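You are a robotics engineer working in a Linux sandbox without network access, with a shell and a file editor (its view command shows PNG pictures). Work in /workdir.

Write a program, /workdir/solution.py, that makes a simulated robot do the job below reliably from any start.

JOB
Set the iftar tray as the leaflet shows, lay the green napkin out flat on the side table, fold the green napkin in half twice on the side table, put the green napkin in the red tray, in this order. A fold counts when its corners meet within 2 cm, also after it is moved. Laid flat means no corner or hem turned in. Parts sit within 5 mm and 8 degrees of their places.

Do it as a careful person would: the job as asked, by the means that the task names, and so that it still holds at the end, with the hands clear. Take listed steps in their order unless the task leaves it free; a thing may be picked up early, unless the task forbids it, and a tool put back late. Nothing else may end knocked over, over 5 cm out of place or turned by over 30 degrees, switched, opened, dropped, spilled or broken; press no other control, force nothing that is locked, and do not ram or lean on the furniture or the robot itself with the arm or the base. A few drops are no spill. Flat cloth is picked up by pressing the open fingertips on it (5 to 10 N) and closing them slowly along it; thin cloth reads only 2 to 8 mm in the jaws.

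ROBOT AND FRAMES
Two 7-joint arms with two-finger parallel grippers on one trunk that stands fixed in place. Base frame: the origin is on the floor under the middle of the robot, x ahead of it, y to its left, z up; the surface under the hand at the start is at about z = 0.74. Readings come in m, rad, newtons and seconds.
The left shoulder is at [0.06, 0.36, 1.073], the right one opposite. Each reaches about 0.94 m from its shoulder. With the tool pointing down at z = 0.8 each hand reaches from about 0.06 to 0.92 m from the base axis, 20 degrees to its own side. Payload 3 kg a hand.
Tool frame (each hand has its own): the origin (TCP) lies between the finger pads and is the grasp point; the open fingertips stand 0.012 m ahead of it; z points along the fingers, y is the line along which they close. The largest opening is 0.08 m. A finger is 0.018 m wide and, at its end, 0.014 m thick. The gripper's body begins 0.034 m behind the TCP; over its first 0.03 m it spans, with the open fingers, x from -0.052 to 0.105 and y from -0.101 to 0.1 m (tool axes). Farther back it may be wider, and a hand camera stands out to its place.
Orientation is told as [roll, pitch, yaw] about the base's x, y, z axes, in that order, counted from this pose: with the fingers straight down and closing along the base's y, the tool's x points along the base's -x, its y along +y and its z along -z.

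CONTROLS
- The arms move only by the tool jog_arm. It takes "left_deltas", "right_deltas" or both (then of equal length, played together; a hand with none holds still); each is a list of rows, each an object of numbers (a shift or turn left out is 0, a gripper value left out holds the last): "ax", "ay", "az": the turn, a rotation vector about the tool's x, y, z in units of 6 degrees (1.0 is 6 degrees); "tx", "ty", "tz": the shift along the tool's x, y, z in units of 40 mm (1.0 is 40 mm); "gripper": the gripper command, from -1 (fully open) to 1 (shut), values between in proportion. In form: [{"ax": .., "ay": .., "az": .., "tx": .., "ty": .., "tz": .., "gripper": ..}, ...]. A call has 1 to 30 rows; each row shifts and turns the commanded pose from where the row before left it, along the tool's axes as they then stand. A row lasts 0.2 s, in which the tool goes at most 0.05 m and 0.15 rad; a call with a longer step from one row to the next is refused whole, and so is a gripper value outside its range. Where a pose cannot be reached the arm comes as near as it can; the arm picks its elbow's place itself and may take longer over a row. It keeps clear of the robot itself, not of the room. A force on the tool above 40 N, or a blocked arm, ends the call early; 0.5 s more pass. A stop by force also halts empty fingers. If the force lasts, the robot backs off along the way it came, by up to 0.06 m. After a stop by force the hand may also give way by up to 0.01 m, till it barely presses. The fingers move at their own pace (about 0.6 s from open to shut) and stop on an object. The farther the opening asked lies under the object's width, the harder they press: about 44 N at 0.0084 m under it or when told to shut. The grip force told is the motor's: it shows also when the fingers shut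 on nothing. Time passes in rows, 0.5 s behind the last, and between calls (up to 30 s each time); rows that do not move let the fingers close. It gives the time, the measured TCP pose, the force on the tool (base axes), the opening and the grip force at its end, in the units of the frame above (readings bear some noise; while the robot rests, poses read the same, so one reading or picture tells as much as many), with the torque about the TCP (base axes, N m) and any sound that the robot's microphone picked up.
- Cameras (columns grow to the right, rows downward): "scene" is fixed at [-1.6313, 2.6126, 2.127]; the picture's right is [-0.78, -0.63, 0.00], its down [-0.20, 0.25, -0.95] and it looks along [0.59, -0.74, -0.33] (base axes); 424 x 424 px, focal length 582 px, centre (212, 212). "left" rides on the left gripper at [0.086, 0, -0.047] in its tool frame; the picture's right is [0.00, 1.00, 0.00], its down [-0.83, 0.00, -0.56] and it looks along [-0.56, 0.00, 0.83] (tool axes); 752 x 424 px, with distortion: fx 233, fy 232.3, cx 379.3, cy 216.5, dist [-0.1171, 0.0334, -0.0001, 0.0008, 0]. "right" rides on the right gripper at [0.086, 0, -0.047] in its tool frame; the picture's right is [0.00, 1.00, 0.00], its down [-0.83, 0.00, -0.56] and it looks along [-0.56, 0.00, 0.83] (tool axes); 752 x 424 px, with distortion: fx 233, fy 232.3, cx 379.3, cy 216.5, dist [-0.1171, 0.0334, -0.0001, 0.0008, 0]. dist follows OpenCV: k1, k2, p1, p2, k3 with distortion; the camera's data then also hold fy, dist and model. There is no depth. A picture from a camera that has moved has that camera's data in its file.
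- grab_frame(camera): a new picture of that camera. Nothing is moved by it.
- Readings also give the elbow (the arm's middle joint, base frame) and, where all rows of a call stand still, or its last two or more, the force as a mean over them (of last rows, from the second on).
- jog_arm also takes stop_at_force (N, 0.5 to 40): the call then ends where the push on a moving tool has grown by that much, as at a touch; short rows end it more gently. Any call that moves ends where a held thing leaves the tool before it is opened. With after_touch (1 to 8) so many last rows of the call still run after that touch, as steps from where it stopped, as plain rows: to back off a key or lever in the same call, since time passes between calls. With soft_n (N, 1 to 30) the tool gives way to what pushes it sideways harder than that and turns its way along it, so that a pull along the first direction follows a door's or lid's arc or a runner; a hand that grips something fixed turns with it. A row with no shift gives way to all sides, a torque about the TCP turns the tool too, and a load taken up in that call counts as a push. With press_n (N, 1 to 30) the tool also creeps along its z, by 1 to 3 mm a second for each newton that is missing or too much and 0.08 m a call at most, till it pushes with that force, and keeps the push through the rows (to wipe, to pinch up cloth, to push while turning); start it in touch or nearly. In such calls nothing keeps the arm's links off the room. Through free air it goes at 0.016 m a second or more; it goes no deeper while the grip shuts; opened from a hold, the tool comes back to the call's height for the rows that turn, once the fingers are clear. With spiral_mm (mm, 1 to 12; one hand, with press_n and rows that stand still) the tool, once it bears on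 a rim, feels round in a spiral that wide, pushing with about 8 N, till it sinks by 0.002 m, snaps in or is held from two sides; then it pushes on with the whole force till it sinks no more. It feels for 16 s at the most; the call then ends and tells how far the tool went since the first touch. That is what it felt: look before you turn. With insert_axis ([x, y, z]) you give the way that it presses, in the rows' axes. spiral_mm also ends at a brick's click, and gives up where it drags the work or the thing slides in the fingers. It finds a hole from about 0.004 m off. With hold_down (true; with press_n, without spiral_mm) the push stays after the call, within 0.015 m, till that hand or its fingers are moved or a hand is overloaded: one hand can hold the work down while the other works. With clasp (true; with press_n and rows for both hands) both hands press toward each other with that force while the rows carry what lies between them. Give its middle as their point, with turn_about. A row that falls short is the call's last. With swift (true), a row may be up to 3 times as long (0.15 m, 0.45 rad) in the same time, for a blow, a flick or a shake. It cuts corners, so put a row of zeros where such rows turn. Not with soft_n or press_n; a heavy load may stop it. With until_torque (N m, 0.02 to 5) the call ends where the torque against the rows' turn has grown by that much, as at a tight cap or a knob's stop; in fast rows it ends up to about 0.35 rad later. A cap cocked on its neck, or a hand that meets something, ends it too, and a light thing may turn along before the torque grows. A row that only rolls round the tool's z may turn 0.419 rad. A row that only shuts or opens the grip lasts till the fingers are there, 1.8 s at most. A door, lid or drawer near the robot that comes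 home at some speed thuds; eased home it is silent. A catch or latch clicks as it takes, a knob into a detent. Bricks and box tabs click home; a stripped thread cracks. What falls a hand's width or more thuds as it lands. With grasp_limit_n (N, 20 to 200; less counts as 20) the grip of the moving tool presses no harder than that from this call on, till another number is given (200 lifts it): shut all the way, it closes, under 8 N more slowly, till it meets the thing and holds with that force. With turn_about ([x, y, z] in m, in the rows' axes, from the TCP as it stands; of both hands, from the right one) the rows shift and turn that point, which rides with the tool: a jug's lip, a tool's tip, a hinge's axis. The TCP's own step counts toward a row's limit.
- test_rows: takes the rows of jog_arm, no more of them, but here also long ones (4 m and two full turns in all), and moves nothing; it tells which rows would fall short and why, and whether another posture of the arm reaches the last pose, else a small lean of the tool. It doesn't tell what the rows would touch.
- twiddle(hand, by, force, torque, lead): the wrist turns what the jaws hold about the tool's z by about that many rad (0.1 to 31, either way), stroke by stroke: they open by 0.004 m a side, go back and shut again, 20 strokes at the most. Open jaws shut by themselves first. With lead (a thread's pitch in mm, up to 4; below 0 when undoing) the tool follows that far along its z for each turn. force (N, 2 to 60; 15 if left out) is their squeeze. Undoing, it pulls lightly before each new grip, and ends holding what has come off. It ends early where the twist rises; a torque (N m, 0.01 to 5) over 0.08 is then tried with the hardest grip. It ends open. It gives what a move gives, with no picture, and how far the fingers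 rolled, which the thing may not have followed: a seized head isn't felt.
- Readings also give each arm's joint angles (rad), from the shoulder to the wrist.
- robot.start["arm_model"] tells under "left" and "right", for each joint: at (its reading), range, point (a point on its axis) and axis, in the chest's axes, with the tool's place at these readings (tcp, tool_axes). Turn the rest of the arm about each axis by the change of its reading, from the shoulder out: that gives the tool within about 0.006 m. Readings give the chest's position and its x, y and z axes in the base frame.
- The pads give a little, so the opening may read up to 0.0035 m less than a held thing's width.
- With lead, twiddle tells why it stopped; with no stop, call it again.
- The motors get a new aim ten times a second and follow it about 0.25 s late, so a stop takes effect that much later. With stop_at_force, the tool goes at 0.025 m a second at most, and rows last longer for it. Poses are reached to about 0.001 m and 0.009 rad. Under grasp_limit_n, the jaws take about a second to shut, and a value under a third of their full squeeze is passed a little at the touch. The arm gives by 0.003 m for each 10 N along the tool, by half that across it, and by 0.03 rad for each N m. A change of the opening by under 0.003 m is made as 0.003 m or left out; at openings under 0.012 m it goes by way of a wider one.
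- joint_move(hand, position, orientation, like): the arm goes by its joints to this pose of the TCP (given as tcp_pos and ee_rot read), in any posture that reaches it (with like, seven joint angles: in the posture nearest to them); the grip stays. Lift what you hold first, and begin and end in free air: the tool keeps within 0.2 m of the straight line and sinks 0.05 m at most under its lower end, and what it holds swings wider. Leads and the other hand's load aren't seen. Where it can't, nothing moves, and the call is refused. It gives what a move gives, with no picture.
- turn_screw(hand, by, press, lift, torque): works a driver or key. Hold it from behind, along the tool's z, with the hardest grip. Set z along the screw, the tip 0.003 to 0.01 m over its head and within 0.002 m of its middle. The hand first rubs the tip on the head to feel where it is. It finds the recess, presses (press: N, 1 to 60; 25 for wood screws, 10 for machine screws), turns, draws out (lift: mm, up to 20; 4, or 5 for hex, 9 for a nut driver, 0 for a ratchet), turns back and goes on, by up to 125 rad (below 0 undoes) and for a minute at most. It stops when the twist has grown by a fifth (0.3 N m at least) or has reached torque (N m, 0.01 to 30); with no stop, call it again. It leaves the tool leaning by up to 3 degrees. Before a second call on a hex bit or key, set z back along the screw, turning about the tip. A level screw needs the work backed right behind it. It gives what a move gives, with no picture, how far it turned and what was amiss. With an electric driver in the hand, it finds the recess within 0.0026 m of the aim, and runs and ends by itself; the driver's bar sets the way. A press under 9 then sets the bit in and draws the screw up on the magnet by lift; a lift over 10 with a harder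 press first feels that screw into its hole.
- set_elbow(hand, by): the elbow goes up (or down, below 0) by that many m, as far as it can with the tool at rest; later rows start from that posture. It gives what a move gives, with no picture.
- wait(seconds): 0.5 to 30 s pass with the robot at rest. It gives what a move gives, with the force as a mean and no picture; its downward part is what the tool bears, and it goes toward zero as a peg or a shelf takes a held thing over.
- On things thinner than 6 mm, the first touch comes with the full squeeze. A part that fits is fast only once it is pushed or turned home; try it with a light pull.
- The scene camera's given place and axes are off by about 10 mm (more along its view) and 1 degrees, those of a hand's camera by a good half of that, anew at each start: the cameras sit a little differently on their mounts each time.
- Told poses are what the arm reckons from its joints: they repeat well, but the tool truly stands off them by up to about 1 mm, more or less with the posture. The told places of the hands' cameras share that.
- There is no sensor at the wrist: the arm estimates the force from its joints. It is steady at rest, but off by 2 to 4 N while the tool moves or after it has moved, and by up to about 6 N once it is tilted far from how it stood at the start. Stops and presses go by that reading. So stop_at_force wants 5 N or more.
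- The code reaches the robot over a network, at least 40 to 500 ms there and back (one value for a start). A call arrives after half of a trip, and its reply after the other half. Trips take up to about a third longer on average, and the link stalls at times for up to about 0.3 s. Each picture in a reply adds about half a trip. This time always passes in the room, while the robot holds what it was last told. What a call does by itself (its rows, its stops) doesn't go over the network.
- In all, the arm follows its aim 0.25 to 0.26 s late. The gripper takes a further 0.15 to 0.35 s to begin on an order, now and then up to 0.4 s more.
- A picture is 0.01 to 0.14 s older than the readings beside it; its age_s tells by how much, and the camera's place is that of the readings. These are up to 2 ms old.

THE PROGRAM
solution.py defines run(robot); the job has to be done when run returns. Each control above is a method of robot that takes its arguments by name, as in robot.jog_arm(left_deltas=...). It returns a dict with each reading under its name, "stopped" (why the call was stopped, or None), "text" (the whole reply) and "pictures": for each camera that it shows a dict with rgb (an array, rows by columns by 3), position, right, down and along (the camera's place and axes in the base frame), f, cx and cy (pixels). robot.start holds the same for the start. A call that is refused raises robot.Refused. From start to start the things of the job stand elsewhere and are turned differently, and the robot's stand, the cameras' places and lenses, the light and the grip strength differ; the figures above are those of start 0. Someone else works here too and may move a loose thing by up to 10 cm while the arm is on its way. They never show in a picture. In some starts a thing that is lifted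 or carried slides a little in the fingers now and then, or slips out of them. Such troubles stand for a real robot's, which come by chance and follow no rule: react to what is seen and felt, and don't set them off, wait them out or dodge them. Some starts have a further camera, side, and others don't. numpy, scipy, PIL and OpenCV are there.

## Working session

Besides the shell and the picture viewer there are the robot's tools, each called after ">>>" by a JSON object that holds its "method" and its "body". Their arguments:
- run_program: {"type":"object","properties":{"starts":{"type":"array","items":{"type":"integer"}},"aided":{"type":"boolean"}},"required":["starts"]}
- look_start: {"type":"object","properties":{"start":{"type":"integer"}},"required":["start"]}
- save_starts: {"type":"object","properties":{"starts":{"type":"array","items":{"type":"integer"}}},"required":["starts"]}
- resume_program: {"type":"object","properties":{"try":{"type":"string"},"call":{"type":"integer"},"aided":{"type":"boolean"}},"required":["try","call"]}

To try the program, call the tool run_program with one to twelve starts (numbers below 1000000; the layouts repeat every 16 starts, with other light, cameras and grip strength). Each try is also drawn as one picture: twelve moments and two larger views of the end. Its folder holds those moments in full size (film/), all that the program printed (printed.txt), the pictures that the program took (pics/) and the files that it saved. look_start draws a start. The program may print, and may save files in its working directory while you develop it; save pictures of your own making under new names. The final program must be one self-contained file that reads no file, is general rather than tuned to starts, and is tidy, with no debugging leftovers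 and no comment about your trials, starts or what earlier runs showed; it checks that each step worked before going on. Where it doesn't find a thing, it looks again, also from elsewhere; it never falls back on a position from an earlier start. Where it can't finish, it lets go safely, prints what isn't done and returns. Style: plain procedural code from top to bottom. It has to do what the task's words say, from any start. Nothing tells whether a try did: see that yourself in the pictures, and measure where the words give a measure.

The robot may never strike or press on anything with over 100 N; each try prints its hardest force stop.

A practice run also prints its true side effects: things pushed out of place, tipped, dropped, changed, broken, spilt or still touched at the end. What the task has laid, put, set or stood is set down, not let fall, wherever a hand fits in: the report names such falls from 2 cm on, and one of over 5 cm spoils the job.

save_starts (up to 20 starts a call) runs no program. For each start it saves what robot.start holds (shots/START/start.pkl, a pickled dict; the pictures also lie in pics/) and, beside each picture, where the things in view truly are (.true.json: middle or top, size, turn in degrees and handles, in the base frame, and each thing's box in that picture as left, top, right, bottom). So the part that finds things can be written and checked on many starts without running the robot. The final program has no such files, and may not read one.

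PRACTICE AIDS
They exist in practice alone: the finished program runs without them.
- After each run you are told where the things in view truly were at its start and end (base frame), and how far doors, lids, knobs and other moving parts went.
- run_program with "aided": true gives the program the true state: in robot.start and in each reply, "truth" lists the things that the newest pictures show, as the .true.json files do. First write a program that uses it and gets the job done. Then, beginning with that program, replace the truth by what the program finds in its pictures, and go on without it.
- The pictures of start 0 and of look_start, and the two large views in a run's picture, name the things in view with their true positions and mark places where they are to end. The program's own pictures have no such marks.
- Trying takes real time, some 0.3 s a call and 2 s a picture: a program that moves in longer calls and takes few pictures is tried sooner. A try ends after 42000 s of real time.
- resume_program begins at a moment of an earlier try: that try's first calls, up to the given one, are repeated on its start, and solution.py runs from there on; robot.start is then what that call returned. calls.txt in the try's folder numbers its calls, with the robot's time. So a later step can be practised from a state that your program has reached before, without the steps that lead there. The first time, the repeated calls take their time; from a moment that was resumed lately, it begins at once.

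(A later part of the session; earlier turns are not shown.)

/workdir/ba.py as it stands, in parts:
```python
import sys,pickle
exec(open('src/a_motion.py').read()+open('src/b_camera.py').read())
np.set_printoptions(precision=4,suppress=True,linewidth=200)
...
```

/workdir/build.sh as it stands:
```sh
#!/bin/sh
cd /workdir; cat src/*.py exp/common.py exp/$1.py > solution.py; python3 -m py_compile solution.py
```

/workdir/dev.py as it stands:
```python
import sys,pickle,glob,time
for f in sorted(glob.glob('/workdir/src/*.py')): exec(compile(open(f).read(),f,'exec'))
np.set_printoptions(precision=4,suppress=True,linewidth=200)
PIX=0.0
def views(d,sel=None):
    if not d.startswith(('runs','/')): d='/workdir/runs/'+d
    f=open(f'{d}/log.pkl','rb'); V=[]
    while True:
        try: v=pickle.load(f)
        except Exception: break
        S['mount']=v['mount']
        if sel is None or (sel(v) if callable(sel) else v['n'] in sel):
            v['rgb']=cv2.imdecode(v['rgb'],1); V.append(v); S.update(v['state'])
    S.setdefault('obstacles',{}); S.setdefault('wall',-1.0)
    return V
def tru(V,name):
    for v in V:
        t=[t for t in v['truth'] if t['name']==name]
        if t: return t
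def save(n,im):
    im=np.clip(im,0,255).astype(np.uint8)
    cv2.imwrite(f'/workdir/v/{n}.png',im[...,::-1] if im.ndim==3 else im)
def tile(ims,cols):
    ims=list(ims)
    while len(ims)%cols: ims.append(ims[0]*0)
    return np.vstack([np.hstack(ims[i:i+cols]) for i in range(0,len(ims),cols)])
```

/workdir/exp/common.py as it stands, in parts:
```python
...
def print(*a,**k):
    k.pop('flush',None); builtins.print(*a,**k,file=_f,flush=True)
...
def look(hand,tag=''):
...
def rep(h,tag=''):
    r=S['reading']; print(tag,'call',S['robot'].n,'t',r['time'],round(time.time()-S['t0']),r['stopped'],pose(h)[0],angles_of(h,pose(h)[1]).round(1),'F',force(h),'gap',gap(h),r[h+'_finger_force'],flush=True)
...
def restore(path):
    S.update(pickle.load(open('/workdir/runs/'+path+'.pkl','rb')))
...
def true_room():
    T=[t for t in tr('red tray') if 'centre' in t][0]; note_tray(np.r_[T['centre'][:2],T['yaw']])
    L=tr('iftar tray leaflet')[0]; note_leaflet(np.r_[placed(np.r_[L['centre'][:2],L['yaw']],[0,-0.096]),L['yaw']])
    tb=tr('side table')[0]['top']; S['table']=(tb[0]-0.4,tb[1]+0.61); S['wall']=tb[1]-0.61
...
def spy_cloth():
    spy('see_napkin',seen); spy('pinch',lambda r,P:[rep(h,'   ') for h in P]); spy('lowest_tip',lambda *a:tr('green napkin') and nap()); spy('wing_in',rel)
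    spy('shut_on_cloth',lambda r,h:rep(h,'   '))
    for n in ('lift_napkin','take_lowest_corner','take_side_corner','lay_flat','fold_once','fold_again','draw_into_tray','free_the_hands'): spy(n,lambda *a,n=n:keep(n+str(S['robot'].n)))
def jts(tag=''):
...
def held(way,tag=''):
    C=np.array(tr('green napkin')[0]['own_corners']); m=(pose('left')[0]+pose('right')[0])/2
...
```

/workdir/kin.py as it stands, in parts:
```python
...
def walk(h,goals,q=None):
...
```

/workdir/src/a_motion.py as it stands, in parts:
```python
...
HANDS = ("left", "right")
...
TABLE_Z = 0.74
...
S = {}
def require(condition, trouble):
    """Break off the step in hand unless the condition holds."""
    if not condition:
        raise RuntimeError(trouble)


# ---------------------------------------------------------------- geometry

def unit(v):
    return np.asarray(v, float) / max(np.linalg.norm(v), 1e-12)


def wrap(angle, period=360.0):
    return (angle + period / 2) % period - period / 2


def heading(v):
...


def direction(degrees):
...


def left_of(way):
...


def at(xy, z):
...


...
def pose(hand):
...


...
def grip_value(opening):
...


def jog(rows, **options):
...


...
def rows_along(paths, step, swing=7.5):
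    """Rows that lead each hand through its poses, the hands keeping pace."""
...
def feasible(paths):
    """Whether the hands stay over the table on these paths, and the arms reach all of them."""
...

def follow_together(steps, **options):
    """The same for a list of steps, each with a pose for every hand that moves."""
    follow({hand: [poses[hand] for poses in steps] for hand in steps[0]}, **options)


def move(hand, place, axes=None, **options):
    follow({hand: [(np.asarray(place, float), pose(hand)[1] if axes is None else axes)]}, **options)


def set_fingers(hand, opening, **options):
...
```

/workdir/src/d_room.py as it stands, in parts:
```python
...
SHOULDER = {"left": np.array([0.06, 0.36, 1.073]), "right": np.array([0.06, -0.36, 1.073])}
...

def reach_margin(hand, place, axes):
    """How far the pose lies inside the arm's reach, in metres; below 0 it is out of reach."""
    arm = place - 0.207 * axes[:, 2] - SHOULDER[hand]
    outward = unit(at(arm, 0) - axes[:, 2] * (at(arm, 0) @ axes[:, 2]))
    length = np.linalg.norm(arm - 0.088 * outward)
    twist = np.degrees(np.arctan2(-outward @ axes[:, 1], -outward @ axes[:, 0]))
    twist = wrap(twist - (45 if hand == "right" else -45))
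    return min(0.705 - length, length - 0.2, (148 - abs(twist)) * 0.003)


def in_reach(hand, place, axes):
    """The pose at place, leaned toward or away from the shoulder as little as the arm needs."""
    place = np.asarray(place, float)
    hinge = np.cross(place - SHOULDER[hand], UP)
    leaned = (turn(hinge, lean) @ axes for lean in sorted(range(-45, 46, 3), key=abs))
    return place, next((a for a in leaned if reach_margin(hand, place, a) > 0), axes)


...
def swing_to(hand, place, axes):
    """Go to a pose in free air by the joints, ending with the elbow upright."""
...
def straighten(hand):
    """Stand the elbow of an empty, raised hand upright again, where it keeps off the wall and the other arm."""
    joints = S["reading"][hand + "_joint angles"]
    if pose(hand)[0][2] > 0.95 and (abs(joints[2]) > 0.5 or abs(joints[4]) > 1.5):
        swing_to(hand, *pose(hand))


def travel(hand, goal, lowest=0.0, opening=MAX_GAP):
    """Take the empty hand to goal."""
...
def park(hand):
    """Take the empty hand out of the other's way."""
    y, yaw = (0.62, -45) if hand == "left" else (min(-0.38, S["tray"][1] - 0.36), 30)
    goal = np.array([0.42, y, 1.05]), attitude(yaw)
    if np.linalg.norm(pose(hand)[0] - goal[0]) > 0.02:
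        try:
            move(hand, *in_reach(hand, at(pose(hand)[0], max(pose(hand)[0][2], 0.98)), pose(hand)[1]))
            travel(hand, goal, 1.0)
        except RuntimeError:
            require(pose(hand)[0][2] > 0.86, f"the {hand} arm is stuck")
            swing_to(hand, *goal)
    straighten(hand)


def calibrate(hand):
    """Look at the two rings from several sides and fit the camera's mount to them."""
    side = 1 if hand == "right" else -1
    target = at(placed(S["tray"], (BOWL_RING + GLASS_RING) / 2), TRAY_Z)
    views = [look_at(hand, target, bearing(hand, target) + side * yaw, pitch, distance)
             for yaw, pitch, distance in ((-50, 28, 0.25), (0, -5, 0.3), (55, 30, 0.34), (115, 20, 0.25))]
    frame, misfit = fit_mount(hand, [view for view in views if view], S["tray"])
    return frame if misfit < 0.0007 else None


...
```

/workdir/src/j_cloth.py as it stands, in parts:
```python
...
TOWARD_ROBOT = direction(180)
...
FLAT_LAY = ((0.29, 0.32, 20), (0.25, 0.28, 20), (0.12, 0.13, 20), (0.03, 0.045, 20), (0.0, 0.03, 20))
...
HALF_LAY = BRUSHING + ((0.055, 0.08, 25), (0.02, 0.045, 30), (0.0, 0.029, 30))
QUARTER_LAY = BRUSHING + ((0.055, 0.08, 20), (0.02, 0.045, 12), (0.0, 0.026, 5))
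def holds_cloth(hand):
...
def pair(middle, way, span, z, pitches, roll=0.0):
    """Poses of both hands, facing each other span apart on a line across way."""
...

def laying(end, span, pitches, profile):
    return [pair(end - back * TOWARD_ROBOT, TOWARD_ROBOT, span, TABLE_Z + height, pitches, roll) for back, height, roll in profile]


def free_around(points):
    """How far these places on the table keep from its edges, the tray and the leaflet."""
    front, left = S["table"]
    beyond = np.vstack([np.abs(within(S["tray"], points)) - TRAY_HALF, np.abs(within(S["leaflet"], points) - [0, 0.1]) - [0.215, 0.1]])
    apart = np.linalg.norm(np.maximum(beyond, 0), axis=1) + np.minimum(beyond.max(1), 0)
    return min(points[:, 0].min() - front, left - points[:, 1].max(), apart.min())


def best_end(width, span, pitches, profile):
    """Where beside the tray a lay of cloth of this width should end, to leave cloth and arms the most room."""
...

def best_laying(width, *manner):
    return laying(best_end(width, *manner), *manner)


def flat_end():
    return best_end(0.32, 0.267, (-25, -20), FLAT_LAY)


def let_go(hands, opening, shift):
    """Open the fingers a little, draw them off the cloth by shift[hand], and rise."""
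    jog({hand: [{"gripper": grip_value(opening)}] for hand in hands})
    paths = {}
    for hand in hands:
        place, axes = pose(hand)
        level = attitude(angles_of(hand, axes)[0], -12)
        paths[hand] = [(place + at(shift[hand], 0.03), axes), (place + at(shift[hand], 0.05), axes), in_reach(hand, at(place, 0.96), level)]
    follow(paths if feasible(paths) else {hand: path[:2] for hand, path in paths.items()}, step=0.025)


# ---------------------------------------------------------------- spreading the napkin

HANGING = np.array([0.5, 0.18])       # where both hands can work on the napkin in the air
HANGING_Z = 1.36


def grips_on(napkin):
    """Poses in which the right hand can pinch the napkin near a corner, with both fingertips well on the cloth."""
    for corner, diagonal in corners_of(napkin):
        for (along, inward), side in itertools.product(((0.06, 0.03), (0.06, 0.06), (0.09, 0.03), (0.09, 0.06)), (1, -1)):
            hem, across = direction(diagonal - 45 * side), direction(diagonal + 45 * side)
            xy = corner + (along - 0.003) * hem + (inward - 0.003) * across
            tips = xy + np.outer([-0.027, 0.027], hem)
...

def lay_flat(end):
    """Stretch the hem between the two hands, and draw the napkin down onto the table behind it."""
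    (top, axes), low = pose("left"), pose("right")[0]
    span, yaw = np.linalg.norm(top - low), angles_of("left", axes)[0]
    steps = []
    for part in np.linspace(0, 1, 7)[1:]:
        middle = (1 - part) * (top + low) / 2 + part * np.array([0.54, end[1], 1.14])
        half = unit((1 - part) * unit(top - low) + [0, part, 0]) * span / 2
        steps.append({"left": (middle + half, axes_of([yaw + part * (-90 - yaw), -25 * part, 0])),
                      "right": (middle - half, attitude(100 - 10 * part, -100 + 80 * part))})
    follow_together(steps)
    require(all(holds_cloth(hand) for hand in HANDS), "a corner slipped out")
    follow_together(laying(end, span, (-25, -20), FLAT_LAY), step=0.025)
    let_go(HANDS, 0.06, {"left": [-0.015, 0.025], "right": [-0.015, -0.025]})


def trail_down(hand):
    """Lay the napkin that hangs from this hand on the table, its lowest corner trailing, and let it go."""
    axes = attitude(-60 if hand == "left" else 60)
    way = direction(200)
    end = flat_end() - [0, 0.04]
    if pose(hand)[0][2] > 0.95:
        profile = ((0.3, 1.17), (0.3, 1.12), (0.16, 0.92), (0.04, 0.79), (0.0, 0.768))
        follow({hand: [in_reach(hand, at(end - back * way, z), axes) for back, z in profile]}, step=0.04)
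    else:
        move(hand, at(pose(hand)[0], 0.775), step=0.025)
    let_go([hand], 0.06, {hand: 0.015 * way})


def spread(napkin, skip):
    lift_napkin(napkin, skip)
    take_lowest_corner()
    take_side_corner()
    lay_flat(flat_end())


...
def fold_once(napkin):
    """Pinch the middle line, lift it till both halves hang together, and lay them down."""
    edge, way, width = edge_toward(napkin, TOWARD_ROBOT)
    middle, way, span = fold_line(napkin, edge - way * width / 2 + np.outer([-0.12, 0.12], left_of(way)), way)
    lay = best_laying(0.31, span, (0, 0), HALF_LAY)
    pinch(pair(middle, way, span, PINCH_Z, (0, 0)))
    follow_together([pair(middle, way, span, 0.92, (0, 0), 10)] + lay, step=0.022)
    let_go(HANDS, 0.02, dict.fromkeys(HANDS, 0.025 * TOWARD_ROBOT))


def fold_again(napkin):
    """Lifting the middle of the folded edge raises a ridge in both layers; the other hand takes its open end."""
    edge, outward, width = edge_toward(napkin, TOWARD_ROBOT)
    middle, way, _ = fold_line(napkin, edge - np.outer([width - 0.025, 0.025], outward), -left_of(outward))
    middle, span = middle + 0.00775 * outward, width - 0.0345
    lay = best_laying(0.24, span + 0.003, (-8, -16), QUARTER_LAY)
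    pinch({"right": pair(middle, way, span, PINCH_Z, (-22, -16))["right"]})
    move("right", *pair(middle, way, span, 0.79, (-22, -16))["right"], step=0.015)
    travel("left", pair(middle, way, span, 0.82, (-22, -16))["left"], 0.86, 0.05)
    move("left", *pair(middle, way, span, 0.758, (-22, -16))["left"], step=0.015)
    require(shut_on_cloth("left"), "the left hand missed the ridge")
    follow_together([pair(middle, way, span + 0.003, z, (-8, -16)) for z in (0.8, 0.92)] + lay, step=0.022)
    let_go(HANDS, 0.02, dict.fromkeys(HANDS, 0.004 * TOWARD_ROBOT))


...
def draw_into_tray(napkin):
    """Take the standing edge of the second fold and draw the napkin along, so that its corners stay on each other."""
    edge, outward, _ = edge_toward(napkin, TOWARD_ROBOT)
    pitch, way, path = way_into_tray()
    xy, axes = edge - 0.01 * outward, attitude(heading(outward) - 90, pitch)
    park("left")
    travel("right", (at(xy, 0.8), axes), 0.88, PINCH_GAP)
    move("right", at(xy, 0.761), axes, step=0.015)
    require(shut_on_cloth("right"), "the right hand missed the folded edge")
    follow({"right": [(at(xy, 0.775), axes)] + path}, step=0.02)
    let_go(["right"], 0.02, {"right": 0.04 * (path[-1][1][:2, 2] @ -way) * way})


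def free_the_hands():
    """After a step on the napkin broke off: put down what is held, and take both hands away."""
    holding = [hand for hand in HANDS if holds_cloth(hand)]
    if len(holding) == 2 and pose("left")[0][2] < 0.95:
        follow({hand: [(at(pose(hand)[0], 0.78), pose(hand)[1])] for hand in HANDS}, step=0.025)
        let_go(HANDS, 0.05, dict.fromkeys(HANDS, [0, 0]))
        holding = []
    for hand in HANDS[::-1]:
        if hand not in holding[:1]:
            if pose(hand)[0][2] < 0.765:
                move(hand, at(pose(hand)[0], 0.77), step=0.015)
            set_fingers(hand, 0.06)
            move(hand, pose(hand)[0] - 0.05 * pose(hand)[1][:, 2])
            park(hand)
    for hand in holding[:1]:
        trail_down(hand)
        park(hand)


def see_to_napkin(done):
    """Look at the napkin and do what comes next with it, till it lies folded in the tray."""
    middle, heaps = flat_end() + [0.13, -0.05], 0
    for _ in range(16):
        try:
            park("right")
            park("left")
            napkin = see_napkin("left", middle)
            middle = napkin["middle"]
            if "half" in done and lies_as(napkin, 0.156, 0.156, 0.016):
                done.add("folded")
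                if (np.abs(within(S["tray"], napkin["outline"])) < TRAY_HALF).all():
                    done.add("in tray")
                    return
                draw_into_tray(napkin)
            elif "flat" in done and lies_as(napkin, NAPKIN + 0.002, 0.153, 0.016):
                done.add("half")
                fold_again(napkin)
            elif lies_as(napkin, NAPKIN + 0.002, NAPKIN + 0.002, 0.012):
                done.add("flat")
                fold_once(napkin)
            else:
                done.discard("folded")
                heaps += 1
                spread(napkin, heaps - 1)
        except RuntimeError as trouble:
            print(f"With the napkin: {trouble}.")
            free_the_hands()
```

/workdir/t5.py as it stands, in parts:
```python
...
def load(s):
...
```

```bash
cd /workdir && cat > t13.py <<'E'
from kin import *
print(np.round(AM['left']['range'],2).tolist())
for x in (.35,.4,.425,.45,.5):
  out=[]
  for roll in (0,10,20,30):
    for pitch in (0,-20):
      P=pair(np.array([x,.293]),TOWARD_ROBOT,.24,.769,(pitch,pitch),roll)['left']
      q,e=walk('left',[(P[0]+[.2,0,.15],P[1]),P],np.array([0,0,0,2.2,0,1,-1.5]))
      out.append(f'r{roll}p{pitch}: j5 {q[4]:+.2f} j6 {q[5]:+.2f} {"ok" if e<.003 else "--"}')
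  print(x,' | '.join(out))
E
python3 t13.py; python3 t11.py
```

```text
[[-2.86, 2.86], [-1.73, 1.73], [-2.86, 2.86], [0.1, 3.04], [-2.86, 2.86], [-0.58, 3.12], [-3.65, 2.08]]
0.35 r0p0: j5 +0.09 j6 -0.06 ok | r0p-20: j5 +1.13 j6 +0.38 ok | r10p0: j5 +0.75 j6 -0.45 ok | r10p-20: j5 +1.58 j6 +0.37 ok | r20p0: j5 +2.31 j6 +0.73 ok | r20p-20: j5 +1.92 j6 +0.49 -- | r30p0: j5 +2.64 j6 +0.95 -- | r30p-20: j5 +2.20 j6 +1.12 --
0.4 r0p0: j5 +0.05 j6 +0.03 ok | r0p-20: j5 +0.99 j6 +0.39 ok | r10p0: j5 +0.26 j6 -0.27 ok | r10p-20: j5 +1.45 j6 +0.34 ok | r20p0: j5 +0.27 j6 -0.58 -- | r20p-20: j5 +1.85 j6 +0.43 ok | r30p0: j5 +0.03 j6 -0.58 -- | r30p-20: j5 +2.13 j6 +0.90 --
0.425 r0p0: j5 +0.04 j6 +0.08 ok | r0p-20: j5 +0.92 j6 +0.40 ok | r10p0: j5 +0.19 j6 -0.22 ok | r10p-20: j5 +1.37 j6 +0.32 ok | r20p0: j5 +0.19 j6 -0.53 ok | r20p-20: j5 +1.81 j6 +0.39 ok | r30p0: j5 +0.02 j6 -0.58 -- | r30p-20: j5 +2.10 j6 +0.79 --
0.45 r0p0: j5 +0.03 j6 +0.12 ok | r0p-20: j5 +0.85 j6 +0.41 ok | r10p0: j5 +0.15 j6 -0.17 ok | r10p-20: j5 +1.28 j6 +0.31 ok | r20p0: j5 +0.15 j6 -0.47 ok | r20p-20: j5 +1.75 j6 +0.36 ok | r30p0: j5 +0.02 j6 -0.58 -- | r30p-20: j5 +2.07 j6 +0.70 --
0.5 r0p0: j5 +0.02 j6 +0.21 ok | r0p-20: j5 +0.73 j6 +0.45 ok | r10p0: j5 +0.10 j6 -0.07 ok | r10p-20: j5 +1.10 j6 +0.31 ok | r20p0: j5 +0.11 j6 -0.36 ok | r20p-20: j5 +1.59 j6 +0.26 ok | r30p0: j5 +0.02 j6 -0.58 -- | r30p-20: j5 +2.00 j6 +0.56 --
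0 | [0.413 0.078] room 0.047 reach 0.066 clear 0.002 | [0.45  0.065] room 0.041 reach 0.102 clear 0.007 | [0.45 0.04] room 0.051 reach 0.165 clear 0.017
1 | [0.375 0.092] room 0.046 reach 0.035 clear 0.008 | [0.438 0.08 ] room 0.044 reach 0.088 clear 0.007 | [0.438 0.042] room 0.041 reach 0.154 clear 0.013
2 | [0.4   0.054] room 0.040 reach 0.064 clear 0.004 | [0.45  0.054] room 0.045 reach 0.107 clear 0.007 | [0.45  0.017] room 0.043 reach 0.178 clear 0.025
3 | [0.388 0.306] room 0.050 reach 0.052 clear 0.008 | [0.425 0.293] room 0.047 reach 0.053 clear 0.007 | [0.413 0.256] room 0.049 reach 0.066 clear 0.011
4 | [0.375 0.144] room 0.041 reach 0.025 clear 0.002 | [0.425 0.094] room 0.046 reach 0.074 clear 0.007 | [0.425 0.056] room 0.044 reach 0.137 clear 0.012
6 | [0.413 0.249] room 0.036 reach 0.061 clear 0.004 | [0.45  0.249] room 0.041 reach 0.066 clear 0.007 | [0.438 0.211] room 0.047 reach 0.088 clear 0.012
7 | [0.438 0.194] room 0.040 reach 0.074 clear 0.008 | [0.45  0.194] room 0.045 reach 0.072 clear 0.007 | [0.45  0.157] room 0.042 reach 0.113 clear 0.011
8 | [0.45  0.134] room 0.035 reach 0.086 clear 0.008 | [0.45  0.147] room 0.043 reach 0.079 clear 0.007 | [0.45 0.11] room 0.048 reach 0.134 clear 0.027
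9 | [0.325 0.372] room 0.041 reach 0.050 clear 0.002 | [0.375 0.372] room 0.047 reach 0.026 clear 0.007 | [0.375 0.335] room 0.045 reach 0.036 clear 0.019
10 | [0.363 0.327] room 0.052 reach 0.049 clear 0.006 | [0.4   0.277] room 0.047 reach 0.034 clear 0.007 | [0.4   0.239] room 0.045 reach 0.056 clear 0.011
11 | [0.438 0.2  ] room 0.035 reach 0.072 clear 0.008 | [0.45  0.188] room 0.040 reach 0.072 clear 0.007 | [0.438 0.162] room 0.052 reach 0.106 clear 0.027
14 | [0.438 0.205] room 0.045 reach 0.069 clear 0.008 | [0.45  0.205] room 0.052 reach 0.071 clear 0.007 | [0.438 0.167] room 0.050 reach 0.104 clear 0.011
```

```bash
cd /workdir
python3 - <<'E'
import re
p='src/j_cloth.py'; s=open(p).read()
a=s.index('def laying('); b=s.index('def free_around')
s=s[:a]+'''def laying(end, span, pitches, profile, share=1.0):
    return [pair(end - back * TOWARD_ROBOT, TOWARD_ROBOT, span, TABLE_Z + height, pitches, share * roll) for back, height, roll in profile]


'''+s[b:]
a=s.index('def best_laying('); b=s.index('# ---------------------------------------------------------------- spreading')
s=s[:a]+'''def flat_end():
    return best_end(0.32, 0.267, (-25, -20), FLAT_LAY)


def lay_down(lifted, width, span, pitches, profile, opening, shift):
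    """Draw the cloth in both hands onto the table, rolling the wrists as far as they can, and slip the fingers off it."""
    end = best_end(width, span, pitches, profile)
    for share in (1.0, 0.7, 0.4, 0.0):
        steps = lifted + laying(end, span, pitches, profile, share)
        away = [{hand: (place + [shift[0], shift[1] * (1 if hand == "left" else -1), rise], axes)
                 for hand, (place, axes) in steps[-1].items()} for rise in (0.03, 0.05)]
        away += laying(end, span + 0.04, pitches, ((0.12, 0.18, profile[-1][2]), (0.12, 0.24, 0)), share)
        if feasible(by_hand(steps + away)):
            break
    follow(by_hand(steps), step=0.023)
    jog({hand: [{"gripper": grip_value(opening)}] for hand in HANDS})
    follow(by_hand(away), step=0.03)


def let_go(hand, opening, shift):
    """Open the fingers a little, draw them off the cloth by shift, and rise."""
    set_fingers(hand, opening)
    place, axes = pose(hand)
    follow({hand: [(place + at(shift, 0.03), axes), (place + at(shift, 0.05), axes), in_reach(hand, at(place, 0.96), axes)]}, step=0.025)


'''+s[b:]
s=s.replace('''def lay_flat(end):''','''def lay_flat():''').replace("np.array([0.54, end[1], 1.14])","np.array([0.54, y, 1.14])").replace('''    steps = []
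    for part in np.linspace(0, 1, 7)[1:]:''','''    steps, y = [], flat_end()[1]
    for part in np.linspace(0, 1, 7)[1:]:''')
s=s.replace('''    follow_together(steps)
''','''    follow(by_hand(steps))
''')
s=s.replace('''    follow_together(laying(end, span, (-25, -20), FLAT_LAY), step=0.025)
    let_go(HANDS, 0.06, {"left": [-0.015, 0.025], "right": [-0.015, -0.025]})
''','''    lay_down([], 0.32, span, (-25, -20), FLAT_LAY, 0.06, (-0.015, 0.025))
''')
s=s.replace("let_go([hand], 0.06, {hand: 0.015 * way})","let_go(hand, 0.06, 0.015 * way)").replace("lay_flat(flat_end())","lay_flat()")
s=s.replace('''    lay = best_laying(0.31, span, (0, 0), HALF_LAY)
''','').replace('''    follow_together([pair(middle, way, span, 0.92, (0, 0), 10)] + lay, step=0.022)
    let_go(HANDS, 0.02, dict.fromkeys(HANDS, 0.025 * TOWARD_ROBOT))
''','''    lay_down([pair(middle, way, span, 0.92, (0, 0), 10)], 0.31, span, (0, 0), HALF_LAY, 0.02, (-0.025, 0))
''')
s=s.replace('''    lay = best_laying(0.24, span + 0.003, (-8, -16), QUARTER_LAY)
''','').replace('''    follow_together([pair(middle, way, span + 0.003, z, (-8, -16)) for z in (0.8, 0.92)] + lay, step=0.022)
    let_go(HANDS, 0.02, dict.fromkeys(HANDS, 0.004 * TOWARD_ROBOT))
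''','''    lifted = [pair(middle, way, span + 0.003, z, (-8, -16)) for z in (0.8, 0.92)]
    lay_down(lifted, 0.24, span + 0.003, (-8, -16), QUARTER_LAY, 0.02, (-0.004, 0))
''')
s=s.replace('''let_go(["right"], 0.02, {"right": 0.04 * (path[-1][1][:2, 2] @ -way) * way})''','''let_go("right", 0.02, 0.04 * (path[-1][1][:2, 2] @ -way) * way)''')
a=s.index('def free_the_hands'); b=s.index('def see_to_napkin')
s=s[:a]+'''def free_the_hands():
    """After a step on the napkin broke off: put down what is held, and take both hands away."""
    holding = [hand for hand in HANDS if holds_cloth(hand)]
    if len(holding) == 2 and pose("left")[0][2] < 0.95:
        attempt(follow, {hand: [(at(pose(hand)[0], 0.78), pose(hand)[1])] for hand in HANDS}, step=0.025)
        holding = []
    empty = [hand for hand in HANDS if hand not in holding[:1]]
    for hand in empty:
        if pose(hand)[0][2] < 0.765:
            attempt(move, hand, at(pose(hand)[0], 0.77), step=0.015)
        set_fingers(hand, 0.05)
    attempt(follow, {hand: [(pose(hand)[0] - 0.06 * pose(hand)[1][:, 2], pose(hand)[1])] for hand in empty})
    for hand in empty:
        attempt(park, hand)
    for hand in holding[:1]:
        attempt(trail_down, hand)


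'''+s[b:]
open(p,'w').write(s)

p='src/a_motion.py'; s=open(p).read()
a=s.index('def follow_together'); b=s.index('def move(')
s=s[:a]+'''def by_hand(steps):
    """The paths that a list of steps makes, each step with a pose for every hand that moves."""
    return {hand: [poses[hand] for poses in steps] for hand in steps[0]}


'''+s[b:]
s=s.replace('''        raise RuntimeError(trouble)

''','''        raise RuntimeError(trouble)


def attempt(step, *arguments, **options):
    """Carry out a step and tell whether it got to its end."""
    try:
        step(*arguments, **options)
    except (RuntimeError, S["robot"].Refused) as trouble:
        print(f"{step.__name__} broke off: {trouble}.")
        return False
    return True

''')
open(p,'w').write(s)

p='src/d_room.py'; s=open(p).read()
s=s.replace('''        swing_to(hand, *pose(hand))
''','''        attempt(swing_to, hand, *pose(hand))
''')
a=s.index('    if np.linalg.norm(pose(hand)[0] - goal[0]) > 0.02:\n        try'); b=s.index('def calibrate')
s=s[:a]+'''    if np.linalg.norm(pose(hand)[0] - goal[0]) > 0.02:
        place, axes = pose(hand)
        for z in (0.98, 0.93, 0.88):
            if place[2] > z - 0.01 or attempt(move, hand, *in_reach(hand, at(place, z), axes)):
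                break
        if not attempt(travel, hand, goal, 1.0):
            require(pose(hand)[0][2] > 0.86, f"the {hand} arm is stuck")
            swing_to(hand, *goal)
    straighten(hand)


'''+s[b:]
open(p,'w').write(s)
E
cat > exp/e15.py <<'E'
class Enough(Exception): pass
def main(robot):
    global spread,follow,shut_on_cloth
    restore('037_start3/lay_flat128'); spy_cloth()
    def spread(*a): raise Enough
    f0=follow; s0=shut_on_cloth
    def follow(P,**k):
        if k.get('step')!=0.023: return f0(P,**k)
        cut=lambda a,b:{h:p[a:b] for h,p in P.items()}
        jts(); way=lambda: -left_of(unit((pose('right')[0]-pose('left')[0])[:2]))
        f0(cut(0,-7),**k); held(way(),'hung'); look('left')
        f0(cut(-7,-3),**k); held(way(),'brushed')
        f0(cut(-3,None),**k); held(way(),'laid'); jts(); rep('left'); look('left'); look('right')
    def shut_on_cloth(h):
        look(h); return s0(h)
    done=set(); see_to_napkin(done); print('DONE',done)
E
grep -n follow_together src/*.py; ./build.sh e15
```

```text
(no output)
```

>>> {"method": "resume_program", "body": {"try": "037_start3", "call": 137, "aided": true}}

```text
start 3: the program ran to its end; ended at 214 s after 27 calls; force stops 0; side effects: napkin is still touched; picture: runs/044_start3/film.png
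truly, at the start (base frame, m): red tray middle [0.422, -0.032, 0.748], turned 81.0 degrees; steel coaster middle [0.473, -0.321, 0.758], turned -86.0 degrees; tea glass middle [0.585, -0.429, 0.784], turned 171.0 degrees; glass cover middle [0.567, -0.225, 0.766], turned -114.0 degrees; date bowl middle [0.366, -0.252, 0.762], turned -86.0 degrees; date middle [0.482, -0.234, 0.759], turned -19.0 degrees; green napkin middle [0.476, 0.158, 0.759], its own corners [[0.447, 0.129, 0.741], [0.393, 0.172, 0.756], [0.443, 0.205, 0.754], [0.563, 0.099, 0.743]], 27% lying open; side table top [0.625, -0.065, 0.74], turned -90.0 degrees; red tray top [0.476, -0.041, 0.744], turned 81.0 degrees; iftar tray leaflet middle [0.801, -0.1, 0.873], turned -79.0 degrees; wooden board middle [0.446, -0.281, 0.745], turned -86.0 degrees
truly, at the end (base frame, m): red tray middle [0.422, -0.032, 0.748], turned 81.0 degrees; tea glass middle [0.585, -0.429, 0.784], turned 171.0 degrees; date bowl middle [0.366, -0.252, 0.762], turned -86.0 degrees; green napkin middle [0.551, 0.292, 0.78], its own corners [[0.598, 0.442, 0.742], [0.596, 0.447, 0.741], [0.604, 0.144, 0.741], [0.603, 0.14, 0.741]], 29% lying open; red tray top [0.476, -0.041, 0.744], turned 81.0 degrees; iftar tray leaflet middle [0.801, -0.1, 0.873], turned -79.0 degrees
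```

```bash
cd /workdir; cut -c1-330 runs/044_start3/log.txt
```

```text
    elbow 1 [-0.0391, -0.5559, 1.3152] ['attempt', 'travel', 'straighten', 'attempt']
  [pic 0 left call 10 t 187.4 see_to_napkin/see_napkin]
see_napkin call 10 t 187.4: left [0.5175 0.2555] -> {..}
   area 0.976 True [0.528 0.307 1.507] [306. 301.] [10.  4. 10.  4.]
   napkin [[0.669, 0.462, 0.741], [0.366, 0.453, 0.741], [0.379, 0.153, 0.741], [0.683, 0.159, 0.741]] 0.98 0.748
   dist [300, 303, 303, 304, 423, 432]
pinch call 20 t 208.0: {..} -> None
    call 20 t 208.0 183 None [0.5174 0.4266 0.7754] [-86.8   0.1   0.1] F [-0.3 -0.1  0.9] gap 0.0021 3.4
    call 20 t 208.0 183 None [0.5311 0.1858 0.7716] [93.6 -0.   0.4] F [ 1.  -0.5 -1.2] gap 0.0021 3.2
   joints  [-0.18  0.39  0.02  2.49 -0.04  0.26 -1.63] [ 1.17  1.   -0.4   1.4   0.46  0.84 -1.01] [0.25 0.39 1.33] [ 0.21 -0.09  1.18]
   hung call 23 h 179 [[-29, -148, 33], [-18, -154, 30], [-11, 151, 29], [-14, 152, 34]] top 0.922 [0.0021, 0.0021]
  [pic 1 left call 24 t 211.6 see_to_napkin/fold_once/lay_down/follow]
   brushed call 26 h 109 [[-73, -148, 2], [-71, -154, 1], [-79, 149, 1], [-77, 153, 1]] top 0.852 [0.0021, 0.0021]
    ! 27 test_rows left hand would fall short: row 4, 5 (row 4: joint 6 at its end (1 is at the shoulder); short by 0.024 m and 0.052 rad; another posture of the arm reaches the last pose)
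With the napkin: a pose is out of reach.
EXC TypeError("attempt() got multiple values for argument 'step'") [('main', 1485), ('see_to_napkin', 1385), ('g', 1444), ('free_the_hands', 1344)]
```

```bash
cd /workdir && python3 - <<'E'
p='src/a_motion.py'; s=open(p).read()
s=s.replace('def attempt(step, *arguments','def attempt(action, *arguments').replace('        step(*arguments','        action(*arguments').replace('{step.__name__}','{action.__name__}').replace('Carry out a step and tell','Carry out an action and tell')
open(p,'w').write(s)
p='src/d_room.py'; s=open(p).read()
a=s.index('def reach_margin'); b=s.index('def in_reach')
s=s[:a]+'''def wrist_of(hand, place, axes):
    """The wrist's place from the shoulder in this pose, and its twist and its bend in degrees, with the elbow upright."""
    arm = place - 0.207 * axes[:, 2] - SHOULDER[hand]
    ahead = unit(at(arm, 0))
    outward = unit(ahead - axes[:, 2] * (ahead @ axes[:, 2]))
    wrist = arm - 0.088 * outward
    twist = heading([-outward @ axes[:, 0], -outward @ axes[:, 1]]) - (45 if hand == "right" else -45)
    slant = np.degrees(np.arccos(min((wrist @ wrist + 0.0476) / (0.786 * np.linalg.norm(wrist)), 1))) + 12
    return wrist, wrap(twist), heading([wrist @ ahead, wrist[2]]) - slant - heading([axes[:, 2] @ ahead, axes[2, 2]])


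def reach_margin(hand, place, axes):
    """How far the pose lies inside the arm's reach, in metres; below 0 it is out of reach."""
    wrist, twist, bend = wrist_of(hand, place, axes)
    return min(0.705 - np.linalg.norm(wrist), np.linalg.norm(wrist) - 0.2, (148 - abs(twist)) * 0.003, (bend + 28) * 0.005)


'''+s[b:]
open(p,'w').write(s)
p='src/j_cloth.py'; s=open(p).read()
a=s.index('def laying('); b=s.index('def free_around')
s=s[:a]+'''def laying(end, span, pitches, profile):
    """The steps of both hands along a profile, with less roll where a wrist would have to bend back too far."""
    steps = []
    for back, height, most in profile:
        for roll in np.linspace(most, 0, 11):
            poses = pair(end - back * TOWARD_ROBOT, TOWARD_ROBOT, span, TABLE_Z + height, pitches, roll)
            if all(wrist_of(hand, *poses[hand])[2] > -17 for hand in HANDS):
                break
        steps.append(poses)
    return steps


'''+s[b:]
a=s.index('def lay_down('); b=s.index('def let_go')
s=s[:a]+'''def lay_down(lifted, width, span, pitches, profile, opening, shift):
    """Draw the cloth in both hands onto the table, and slip the fingers off it by shift (mirrored for the right hand)."""
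    end = best_end(width, span, pitches, profile)
    follow(by_hand(lifted + laying(end, span, pitches, profile)), step=0.023)
    jog({hand: [{"gripper": grip_value(opening)}] for hand in HANDS})
    away = [{hand: (pose(hand)[0] + [shift[0], side * shift[1], rise], pose(hand)[1]) for hand, side in zip(HANDS, (1, -1))}
            for rise in (0.03, 0.05)]
    follow(by_hand(away + laying(end, span + 0.04, pitches, ((0.05, 0.14, 0), (0.05, 0.24, 0)))), step=0.03)


'''+s[b:]
open(p,'w').write(s)
E
cat > t11.py <<'E'
from dev import *
for s in (0,1,2,3,4,6,7,8,9,10,11,14):
    S.update(pickle.load(open(f'runs/037_start{s}/cal.pkl','rb'))); t=time.time(); out=[]
    for W,*m in ((.32,.267,(-25,-20),FLAT_LAY),(.31,.24,(0,0),HALF_LAY),(.24,.12,(-8,-16),QUARTER_LAY)):
        e=best_end(W,*m); st=laying(e,*m); swept = np.array(list(itertools.product(np.linspace(0,m[2][0][0], 7), np.linspace(-W / 2, W / 2, 7))))
        out.append(f"{e.round(3)} room {free_around(e+swept):.3f} reach {min(reach_margin(h,*p[h]) for p in st for h in HANDS):.3f} rolls {[int(np.degrees(np.arctan2(p['left'][1][0,2],-p['left'][1][2,2]))) for p in st[-4:]]}")
    print(s,*out,round(time.time()-t,1),sep=' | ')
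E
python3 t11.py; ./build.sh e15
```

```text
0 | [0.413 0.078] room 0.047 reach 0.065 rolls [19, 19, 9, 5] | [0.438 0.065] room 0.041 reach 0.061 rolls [25, 25, 18, 15] | [0.45 0.04] room 0.051 reach 0.088 rolls [24, 19, 11, 4] | 1.3
1 | [0.375 0.092] room 0.046 reach 0.052 rolls [19, 19, 7, 3] | [0.413 0.092] room 0.052 reach 0.062 rolls [25, 22, 15, 12] | [0.438 0.042] room 0.041 reach 0.083 rolls [24, 19, 11, 4] | 1.3
2 | [0.4   0.054] room 0.040 reach 0.066 rolls [19, 19, 7, 3] | [0.425 0.054] room 0.042 reach 0.061 rolls [25, 25, 18, 15] | [0.45  0.017] room 0.043 reach 0.081 rolls [24, 19, 11, 4] | 1.3
3 | [0.388 0.306] room 0.050 reach 0.052 rolls [19, 19, 19, 19] | [0.413 0.293] room 0.051 reach 0.060 rolls [25, 19, 12, 9] | [0.413 0.256] room 0.049 reach 0.059 rolls [24, 18, 11, 4] | 1.0
4 | [0.363 0.106] room 0.046 reach 0.039 rolls [19, 19, 7, 3] | [0.413 0.094] room 0.045 reach 0.061 rolls [25, 22, 15, 12] | [0.425 0.056] room 0.044 reach 0.082 rolls [24, 19, 11, 4] | 1.2
6 | [0.413 0.249] room 0.036 reach 0.062 rolls [19, 19, 19, 18] | [0.45  0.236] room 0.039 reach 0.071 rolls [25, 19, 15, 12] | [0.438 0.211] room 0.047 reach 0.064 rolls [24, 19, 11, 4] | 1.2
7 | [0.438 0.194] room 0.040 reach 0.063 rolls [19, 19, 18, 13] | [0.45  0.194] room 0.045 reach 0.056 rolls [25, 22, 15, 12] | [0.45  0.157] room 0.042 reach 0.074 rolls [24, 19, 11, 4] | 1.1
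8 | [0.45  0.134] room 0.035 reach 0.058 rolls [19, 19, 15, 11] | [0.438 0.147] room 0.043 reach 0.057 rolls [25, 22, 15, 12] | [0.45 0.11] room 0.048 reach 0.081 rolls [24, 19, 11, 4] | 1.3
9 | [0.325 0.372] room 0.041 reach 0.050 rolls [19, 19, 19, 19] | [0.363 0.372] room 0.048 reach 0.033 rolls [25, 19, 12, 9] | [0.375 0.335] room 0.045 reach 0.036 rolls [24, 18, 11, 4] | 0.9
10 | [0.363 0.327] room 0.052 reach 0.049 rolls [19, 19, 19, 19] | [0.4   0.277] room 0.047 reach 0.050 rolls [25, 17, 12, 9] | [0.4   0.239] room 0.045 reach 0.056 rolls [22, 18, 11, 4] | 1.0
11 | [0.363 0.188] room 0.045 reach 0.028 rolls [19, 19, 11, 7] | [0.4   0.162] room 0.040 reach 0.056 rolls [25, 19, 12, 9] | [0.438 0.162] room 0.052 reach 0.067 rolls [24, 19, 11, 4] | 1.1
14 | [0.425 0.205] room 0.046 reach 0.063 rolls [19, 19, 18, 13] | [0.45  0.205] room 0.052 reach 0.072 rolls [25, 19, 15, 12] | [0.438 0.167] room 0.050 reach 0.067 rolls [24, 19, 11, 4] | 0.9
```

```bash
cd /workdir && python3 - <<'E'
p='src/d_room.py'; s=open(p).read()
s=s.replace("    wrist, twist, bend = wrist_of(hand, place, axes)","    wrist, twist, _ = wrist_of(hand, place, axes)").replace(", (bend + 28) * 0.005)",")")
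open(p,'w').write(s)
p='src/j_cloth.py'; s=open(p).read()
s=s.replace("if all(wrist_of(hand, *poses[hand])[2] > -17 for hand in HANDS):","if pitches[0] < -15 or all(wrist_of(hand, *poses[hand])[2] > -17 for hand in HANDS):").replace("with less roll where a wrist would have to bend back too far","with less roll where an upright hand's wrist would have to bend back too far")
open(p,'w').write(s)
E
./build.sh e15
```

```text
(no output)
```

>>> {"method": "resume_program", "body": {"try": "037_start3", "call": 137, "aided": true}}

```text
start 3: the program ran to its end; ended at 294 s after 78 calls; force stops 0; side effects: none; picture: runs/045_start3/film.png
truly, at the start (base frame, m): red tray middle [0.422, -0.032, 0.748], turned 81.0 degrees; steel coaster middle [0.473, -0.321, 0.758], turned -86.0 degrees; tea glass middle [0.585, -0.429, 0.784], turned 171.0 degrees; glass cover middle [0.567, -0.225, 0.766], turned -114.0 degrees; date bowl middle [0.366, -0.252, 0.762], turned -86.0 degrees; date middle [0.482, -0.234, 0.759], turned -19.0 degrees; green napkin middle [0.476, 0.158, 0.759], its own corners [[0.447, 0.129, 0.741], [0.393, 0.172, 0.756], [0.443, 0.205, 0.754], [0.563, 0.099, 0.743]], 27% lying open; side table top [0.625, -0.065, 0.74], turned -90.0 degrees; red tray top [0.476, -0.041, 0.744], turned 81.0 degrees; iftar tray leaflet middle [0.801, -0.1, 0.873], turned -79.0 degrees; wooden board middle [0.446, -0.281, 0.745], turned -86.0 degrees
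truly, at the end (base frame, m): red tray middle [0.422, -0.032, 0.748], turned 81.0 degrees; steel coaster middle [0.473, -0.321, 0.758], turned -86.0 degrees; tea glass middle [0.585, -0.429, 0.784], turned 171.0 degrees; glass cover middle [0.567, -0.225, 0.766], turned -114.0 degrees; date bowl middle [0.366, -0.252, 0.762], turned -86.0 degrees; date middle [0.265, -0.238, 0.749], turned -84.0 degrees; date middle [0.482, -0.234, 0.759], turned -19.0 degrees; date middle [0.272, -0.334, 0.749], turned -85.0 degrees; green napkin middle [0.471, 0.289, 0.745], its own corners [[0.543, 0.408, 0.742], [0.537, 0.421, 0.741], [0.539, 0.161, 0.741], [0.543, 0.171, 0.741]], 41% lying open; side table top [0.625, -0.065, 0.74], turned -90.0 degrees; red tray top [0.476, -0.041, 0.744], turned 81.0 degrees; wooden board middle [0.446, -0.281, 0.745], turned -86.0 degrees
```

```bash
cd /workdir; cut -c1-300 runs/045_start3/log.txt
```

```text
    elbow 1 [-0.0391, -0.5559, 1.3152] ['attempt', 'travel', 'straighten', 'attempt']
  [pic 0 left call 10 t 187.2 see_to_napkin/see_napkin]
see_napkin call 10 t 187.2: left [0.5175 0.2555] -> {..}
   area 0.978 True [0.529 0.307 1.637] [306. 301.] [10.  4. 10.  4.]
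   napkin [[0.669, 0.462, 0.741], [0.366, 0.453, 0.741], [0.379, 0.153, 0.741], [0.683, 0.159, 0.741]] 0.98 0.748
   dist [300, 303, 303, 304, 423, 432]
pinch call 20 t 208.1: {..} -> None
    call 20 t 208.1 146 None [0.5174 0.4281 0.7738] [-86.6   0.1   0.2] F [-0.7  0.4  0.7] gap 0.0021 3.1
    call 20 t 208.1 146 None [0.5307 0.1869 0.7711] [93.4 -0.3  0.3] F [ 1.1 -0.2 -1.2] gap 0.0021 7.2
   joints  [-0.17  0.4   0.02  2.49 -0.03  0.26 -1.64] [ 1.17  1.   -0.41  1.39  0.46  0.85 -1.  ] [0.26 0.39 1.33] [ 0.21 -0.09  1.18]
   hung call 22 h 179 [[-29, -148, 34], [-15, -154, 30], [-12, 150, 30], [-16, 152, 35]] top 0.922 [0.0021, 0.0021]
  [pic 1 left call 23 t 211.8 see_to_napkin/fold_once/lay_down/follow]
   brushed call 25 h 110 [[-74, -148, 2], [-72, -154, 1], [-79, 149, 1], [-77, 154, 1]] top 0.852 [0.0021, 0.0021]
   laid call 27 h 29 [[-137, -147, 2], [-135, -153, 1], [-134, 152, 1], [-132, 156, 1]] top 0.772 [0.0021, 0.0021]
   joints  [-0.32  0.32  0.2   2.88  0.2  -0.21 -1.91] [ 1.48  0.79 -0.47  1.89  0.41  0.48 -0.78] [0.23 0.4  1.35] [ 0.12 -0.09  1.24]
 call 27 t 216.8 258 None [0.4119 0.4142 0.7688] [-90.   -0.   -8.8] F [-1.3  0.   1. ] gap 0.0021 2.9
  [pic 2 left call 28 t 216.8 see_to_napkin/fold_once/lay_down/follow]
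  [pic 3 right call 29 t 216.8 see_to_napkin/fold_once/lay_down/follow]
fold_once call 32 t 221.3: {..} -> None
  [pic 4 left call 42 t 239.8 see_to_napkin/see_napkin]
see_napkin call 42 t 239.8: left [0.5303 0.3075] -> {..}
   area 0.514 True [ 0.472  0.292 89.726] [307. 155.] [4. 2. 7. 7.]
   napkin [[0.549, 0.44, 0.742], [0.547, 0.446, 0.741], [0.546, 0.141, 0.741], [0.544, 0.137, 0.741]] 0.51 0.753
   dist [4, 6, 299, 303, 305, 309]
pinch call 50 t 256.8: {..} -> None
    call 50 t 256.8 581 None [0.4043 0.2885 0.7717] [ -0.   -0.3 -15.9] F [-0.1 -0.2 -3.2] gap 0.0034 9.8
  [pic 5 left call 57 t 265.1 see_to_napkin/fold_again/shut_on_cloth]
shut_on_cloth call 58 t 271.8: left -> True
    call 58 t 271.8 788 None [0.5256 0.2888 0.7591] [-180.    -0.3   21.9] F [ 0.4 -0.1  1.5] gap 0.0031 12.1
   joints  [ 0.04  0.55  0.09  2.18  0.    0.8  -3.02] [ 1.38  0.94 -0.32  1.48 -0.01  0.66  1.22] [0.29 0.34 1.3 ] [ 0.14 -0.07  1.2 ]
    ! 59 test_rows left hand would fall short: row 9 (row 9: the arm would meet the other arm; short by 0.004 m and 0.052 rad; another posture of the arm reaches the last pose) | right hand would fall short: row 7, 8 (row 7: the arm would meet the other arm; short by 0.004 m and 0.017 rad; no clear 
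With the napkin: a pose is out of reach.
free_the_hands call 74 t 290.6: -> None
  [pic 6 left call 78 t 294.3 see_to_napkin/see_napkin]
see_napkin call 78 t 294.3: left [0.4724 0.293 ] -> {..}
   area 0.409 True [ 0.472  0.291 90.   ] [248. 163.] [ 7.  2. 15. 14.]
   napkin [[0.543, 0.408, 0.742], [0.537, 0.421, 0.741], [0.539, 0.161, 0.741], [0.543, 0.171, 0.741]] 0.41 0.779
   dist [10, 14, 237, 247, 250, 260]
EXC Enough() [('main', 1495), ('see_to_napkin', 1392), ('spread', 1484)]
```

```bash
cd /workdir && cat > exp/e16.py <<'E'
def main(robot):
    true_room()
    def ok(steps):
        P=by_hand(steps)
        for c in itertools.count(1):
            rows=rows_along(P,.045*c,7.5*c)
            if len(rows['left'])<=30: break
        t=robot.r.test_rows(left_deltas=rows['left'],right_deltas=rows['right'])['text']
        return 'Y' if 'every row' in t else 'm' if 'meet' in t else 'j' if 'joint' in t else 'r'
    for half,quart in (([.413,.293],[.413,.256]),([.363,.372],[.375,.335]),([.438,.065],[.45,.04]),([.45,.194],[.45,.157])):
        park('right'); park('left')
        m=np.array(half)+[.052,0]; way=direction(90); e=np.array(quart)
        travel('right',pair(m,way,.121,.83,(-22,-20))['right'],.86); travel('left',pair(m,way,.121,.82,(-22,-20))['left'],.86); jts()
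        print(half)
        for pit in ((-8,-16),(-8,-22),(-12,-22),(-16,-22),(-20,-22)):
            out=[]
            for name,via in (('direct',[]),('turnfirst',[(m,180)]),('turn@.5',[([.5,e[1]],180)]),('turn-y',[(m-[0,.1],100),(m-[0,.1],180)]),('turnnear',[([.42,e[1]-.05],135),([.45,e[1]],180)])):
                st=[pair(m,way,.124,z,pit) for z in (.84,.92)]+[pair(np.array(p),direction(w),.124,.92,pit) for p,w in via]
                out.append(name+':'+ok(st)+ok(st+laying(e,.124,pit,QUARTER_LAY)))
            print('  ',pit,*out)
        follow(by_hand([pair(m,way,.2,.85,(-22,-20))])); park('left')
E
./build.sh e16
```

```text
(no output)
```

>>> {"method": "run_program", "body": {"starts": [2], "aided": true}}

```text
start 2: the program ran to its end; ended at 111 s after 137 calls; force stops 0; side effects: none; picture: runs/046_start2/film.png
truly, at the start (base frame, m): red tray middle [0.491, -0.283, 0.748], turned 102.0 degrees; steel coaster middle [0.521, -0.588, 0.758], turned -90.0 degrees; tea glass middle [0.643, -0.659, 0.784], turned -54.0 degrees; glass cover middle [0.606, -0.502, 0.766], turned -90.0 degrees; date bowl middle [0.461, -0.51, 0.762], turned -90.0 degrees; date middle [0.361, -0.479, 0.759], turned -97.0 degrees; date middle [0.315, -0.603, 0.749], turned 70.0 degrees; date middle [0.44, -0.61, 0.759], turned -28.0 degrees; green napkin middle [0.574, -0.048, 0.755], its own corners [[0.54, -0.073, 0.741], [0.521, -0.008, 0.787], [0.532, 0.018, 0.747], [0.651, -0.141, 0.741]], 30% lying open; side table top [0.675, -0.315, 0.74], turned -90.0 degrees; red tray top [0.544, -0.272, 0.744], turned 102.0 degrees; wooden board middle [0.496, -0.546, 0.745], turned -90.0 degrees; iftar tray leaflet middle [0.812, -0.317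, 0.873], turned -97.0 degrees
truly, at the end (base frame, m): red tray middle [0.491, -0.283, 0.748], turned 102.0 degrees; steel coaster middle [0.521, -0.588, 0.758], turned -90.0 degrees; tea glass middle [0.643, -0.659, 0.784], turned -54.0 degrees; glass cover middle [0.606, -0.502, 0.766], turned -90.0 degrees; date bowl middle [0.461, -0.51, 0.762], turned -90.0 degrees; date middle [0.361, -0.479, 0.759], turned -97.0 degrees; date middle [0.315, -0.603, 0.749], turned 70.0 degrees; date middle [0.44, -0.61, 0.759], turned -28.0 degrees; green napkin middle [0.574, -0.048, 0.755], its own corners [[0.54, -0.073, 0.741], [0.521, -0.008, 0.787], [0.532, 0.018, 0.747], [0.651, -0.141, 0.741]], 30% lying open; side table top [0.675, -0.315, 0.74], turned -90.0 degrees; red tray top [0.544, -0.272, 0.744], turned 102.0 degrees
```

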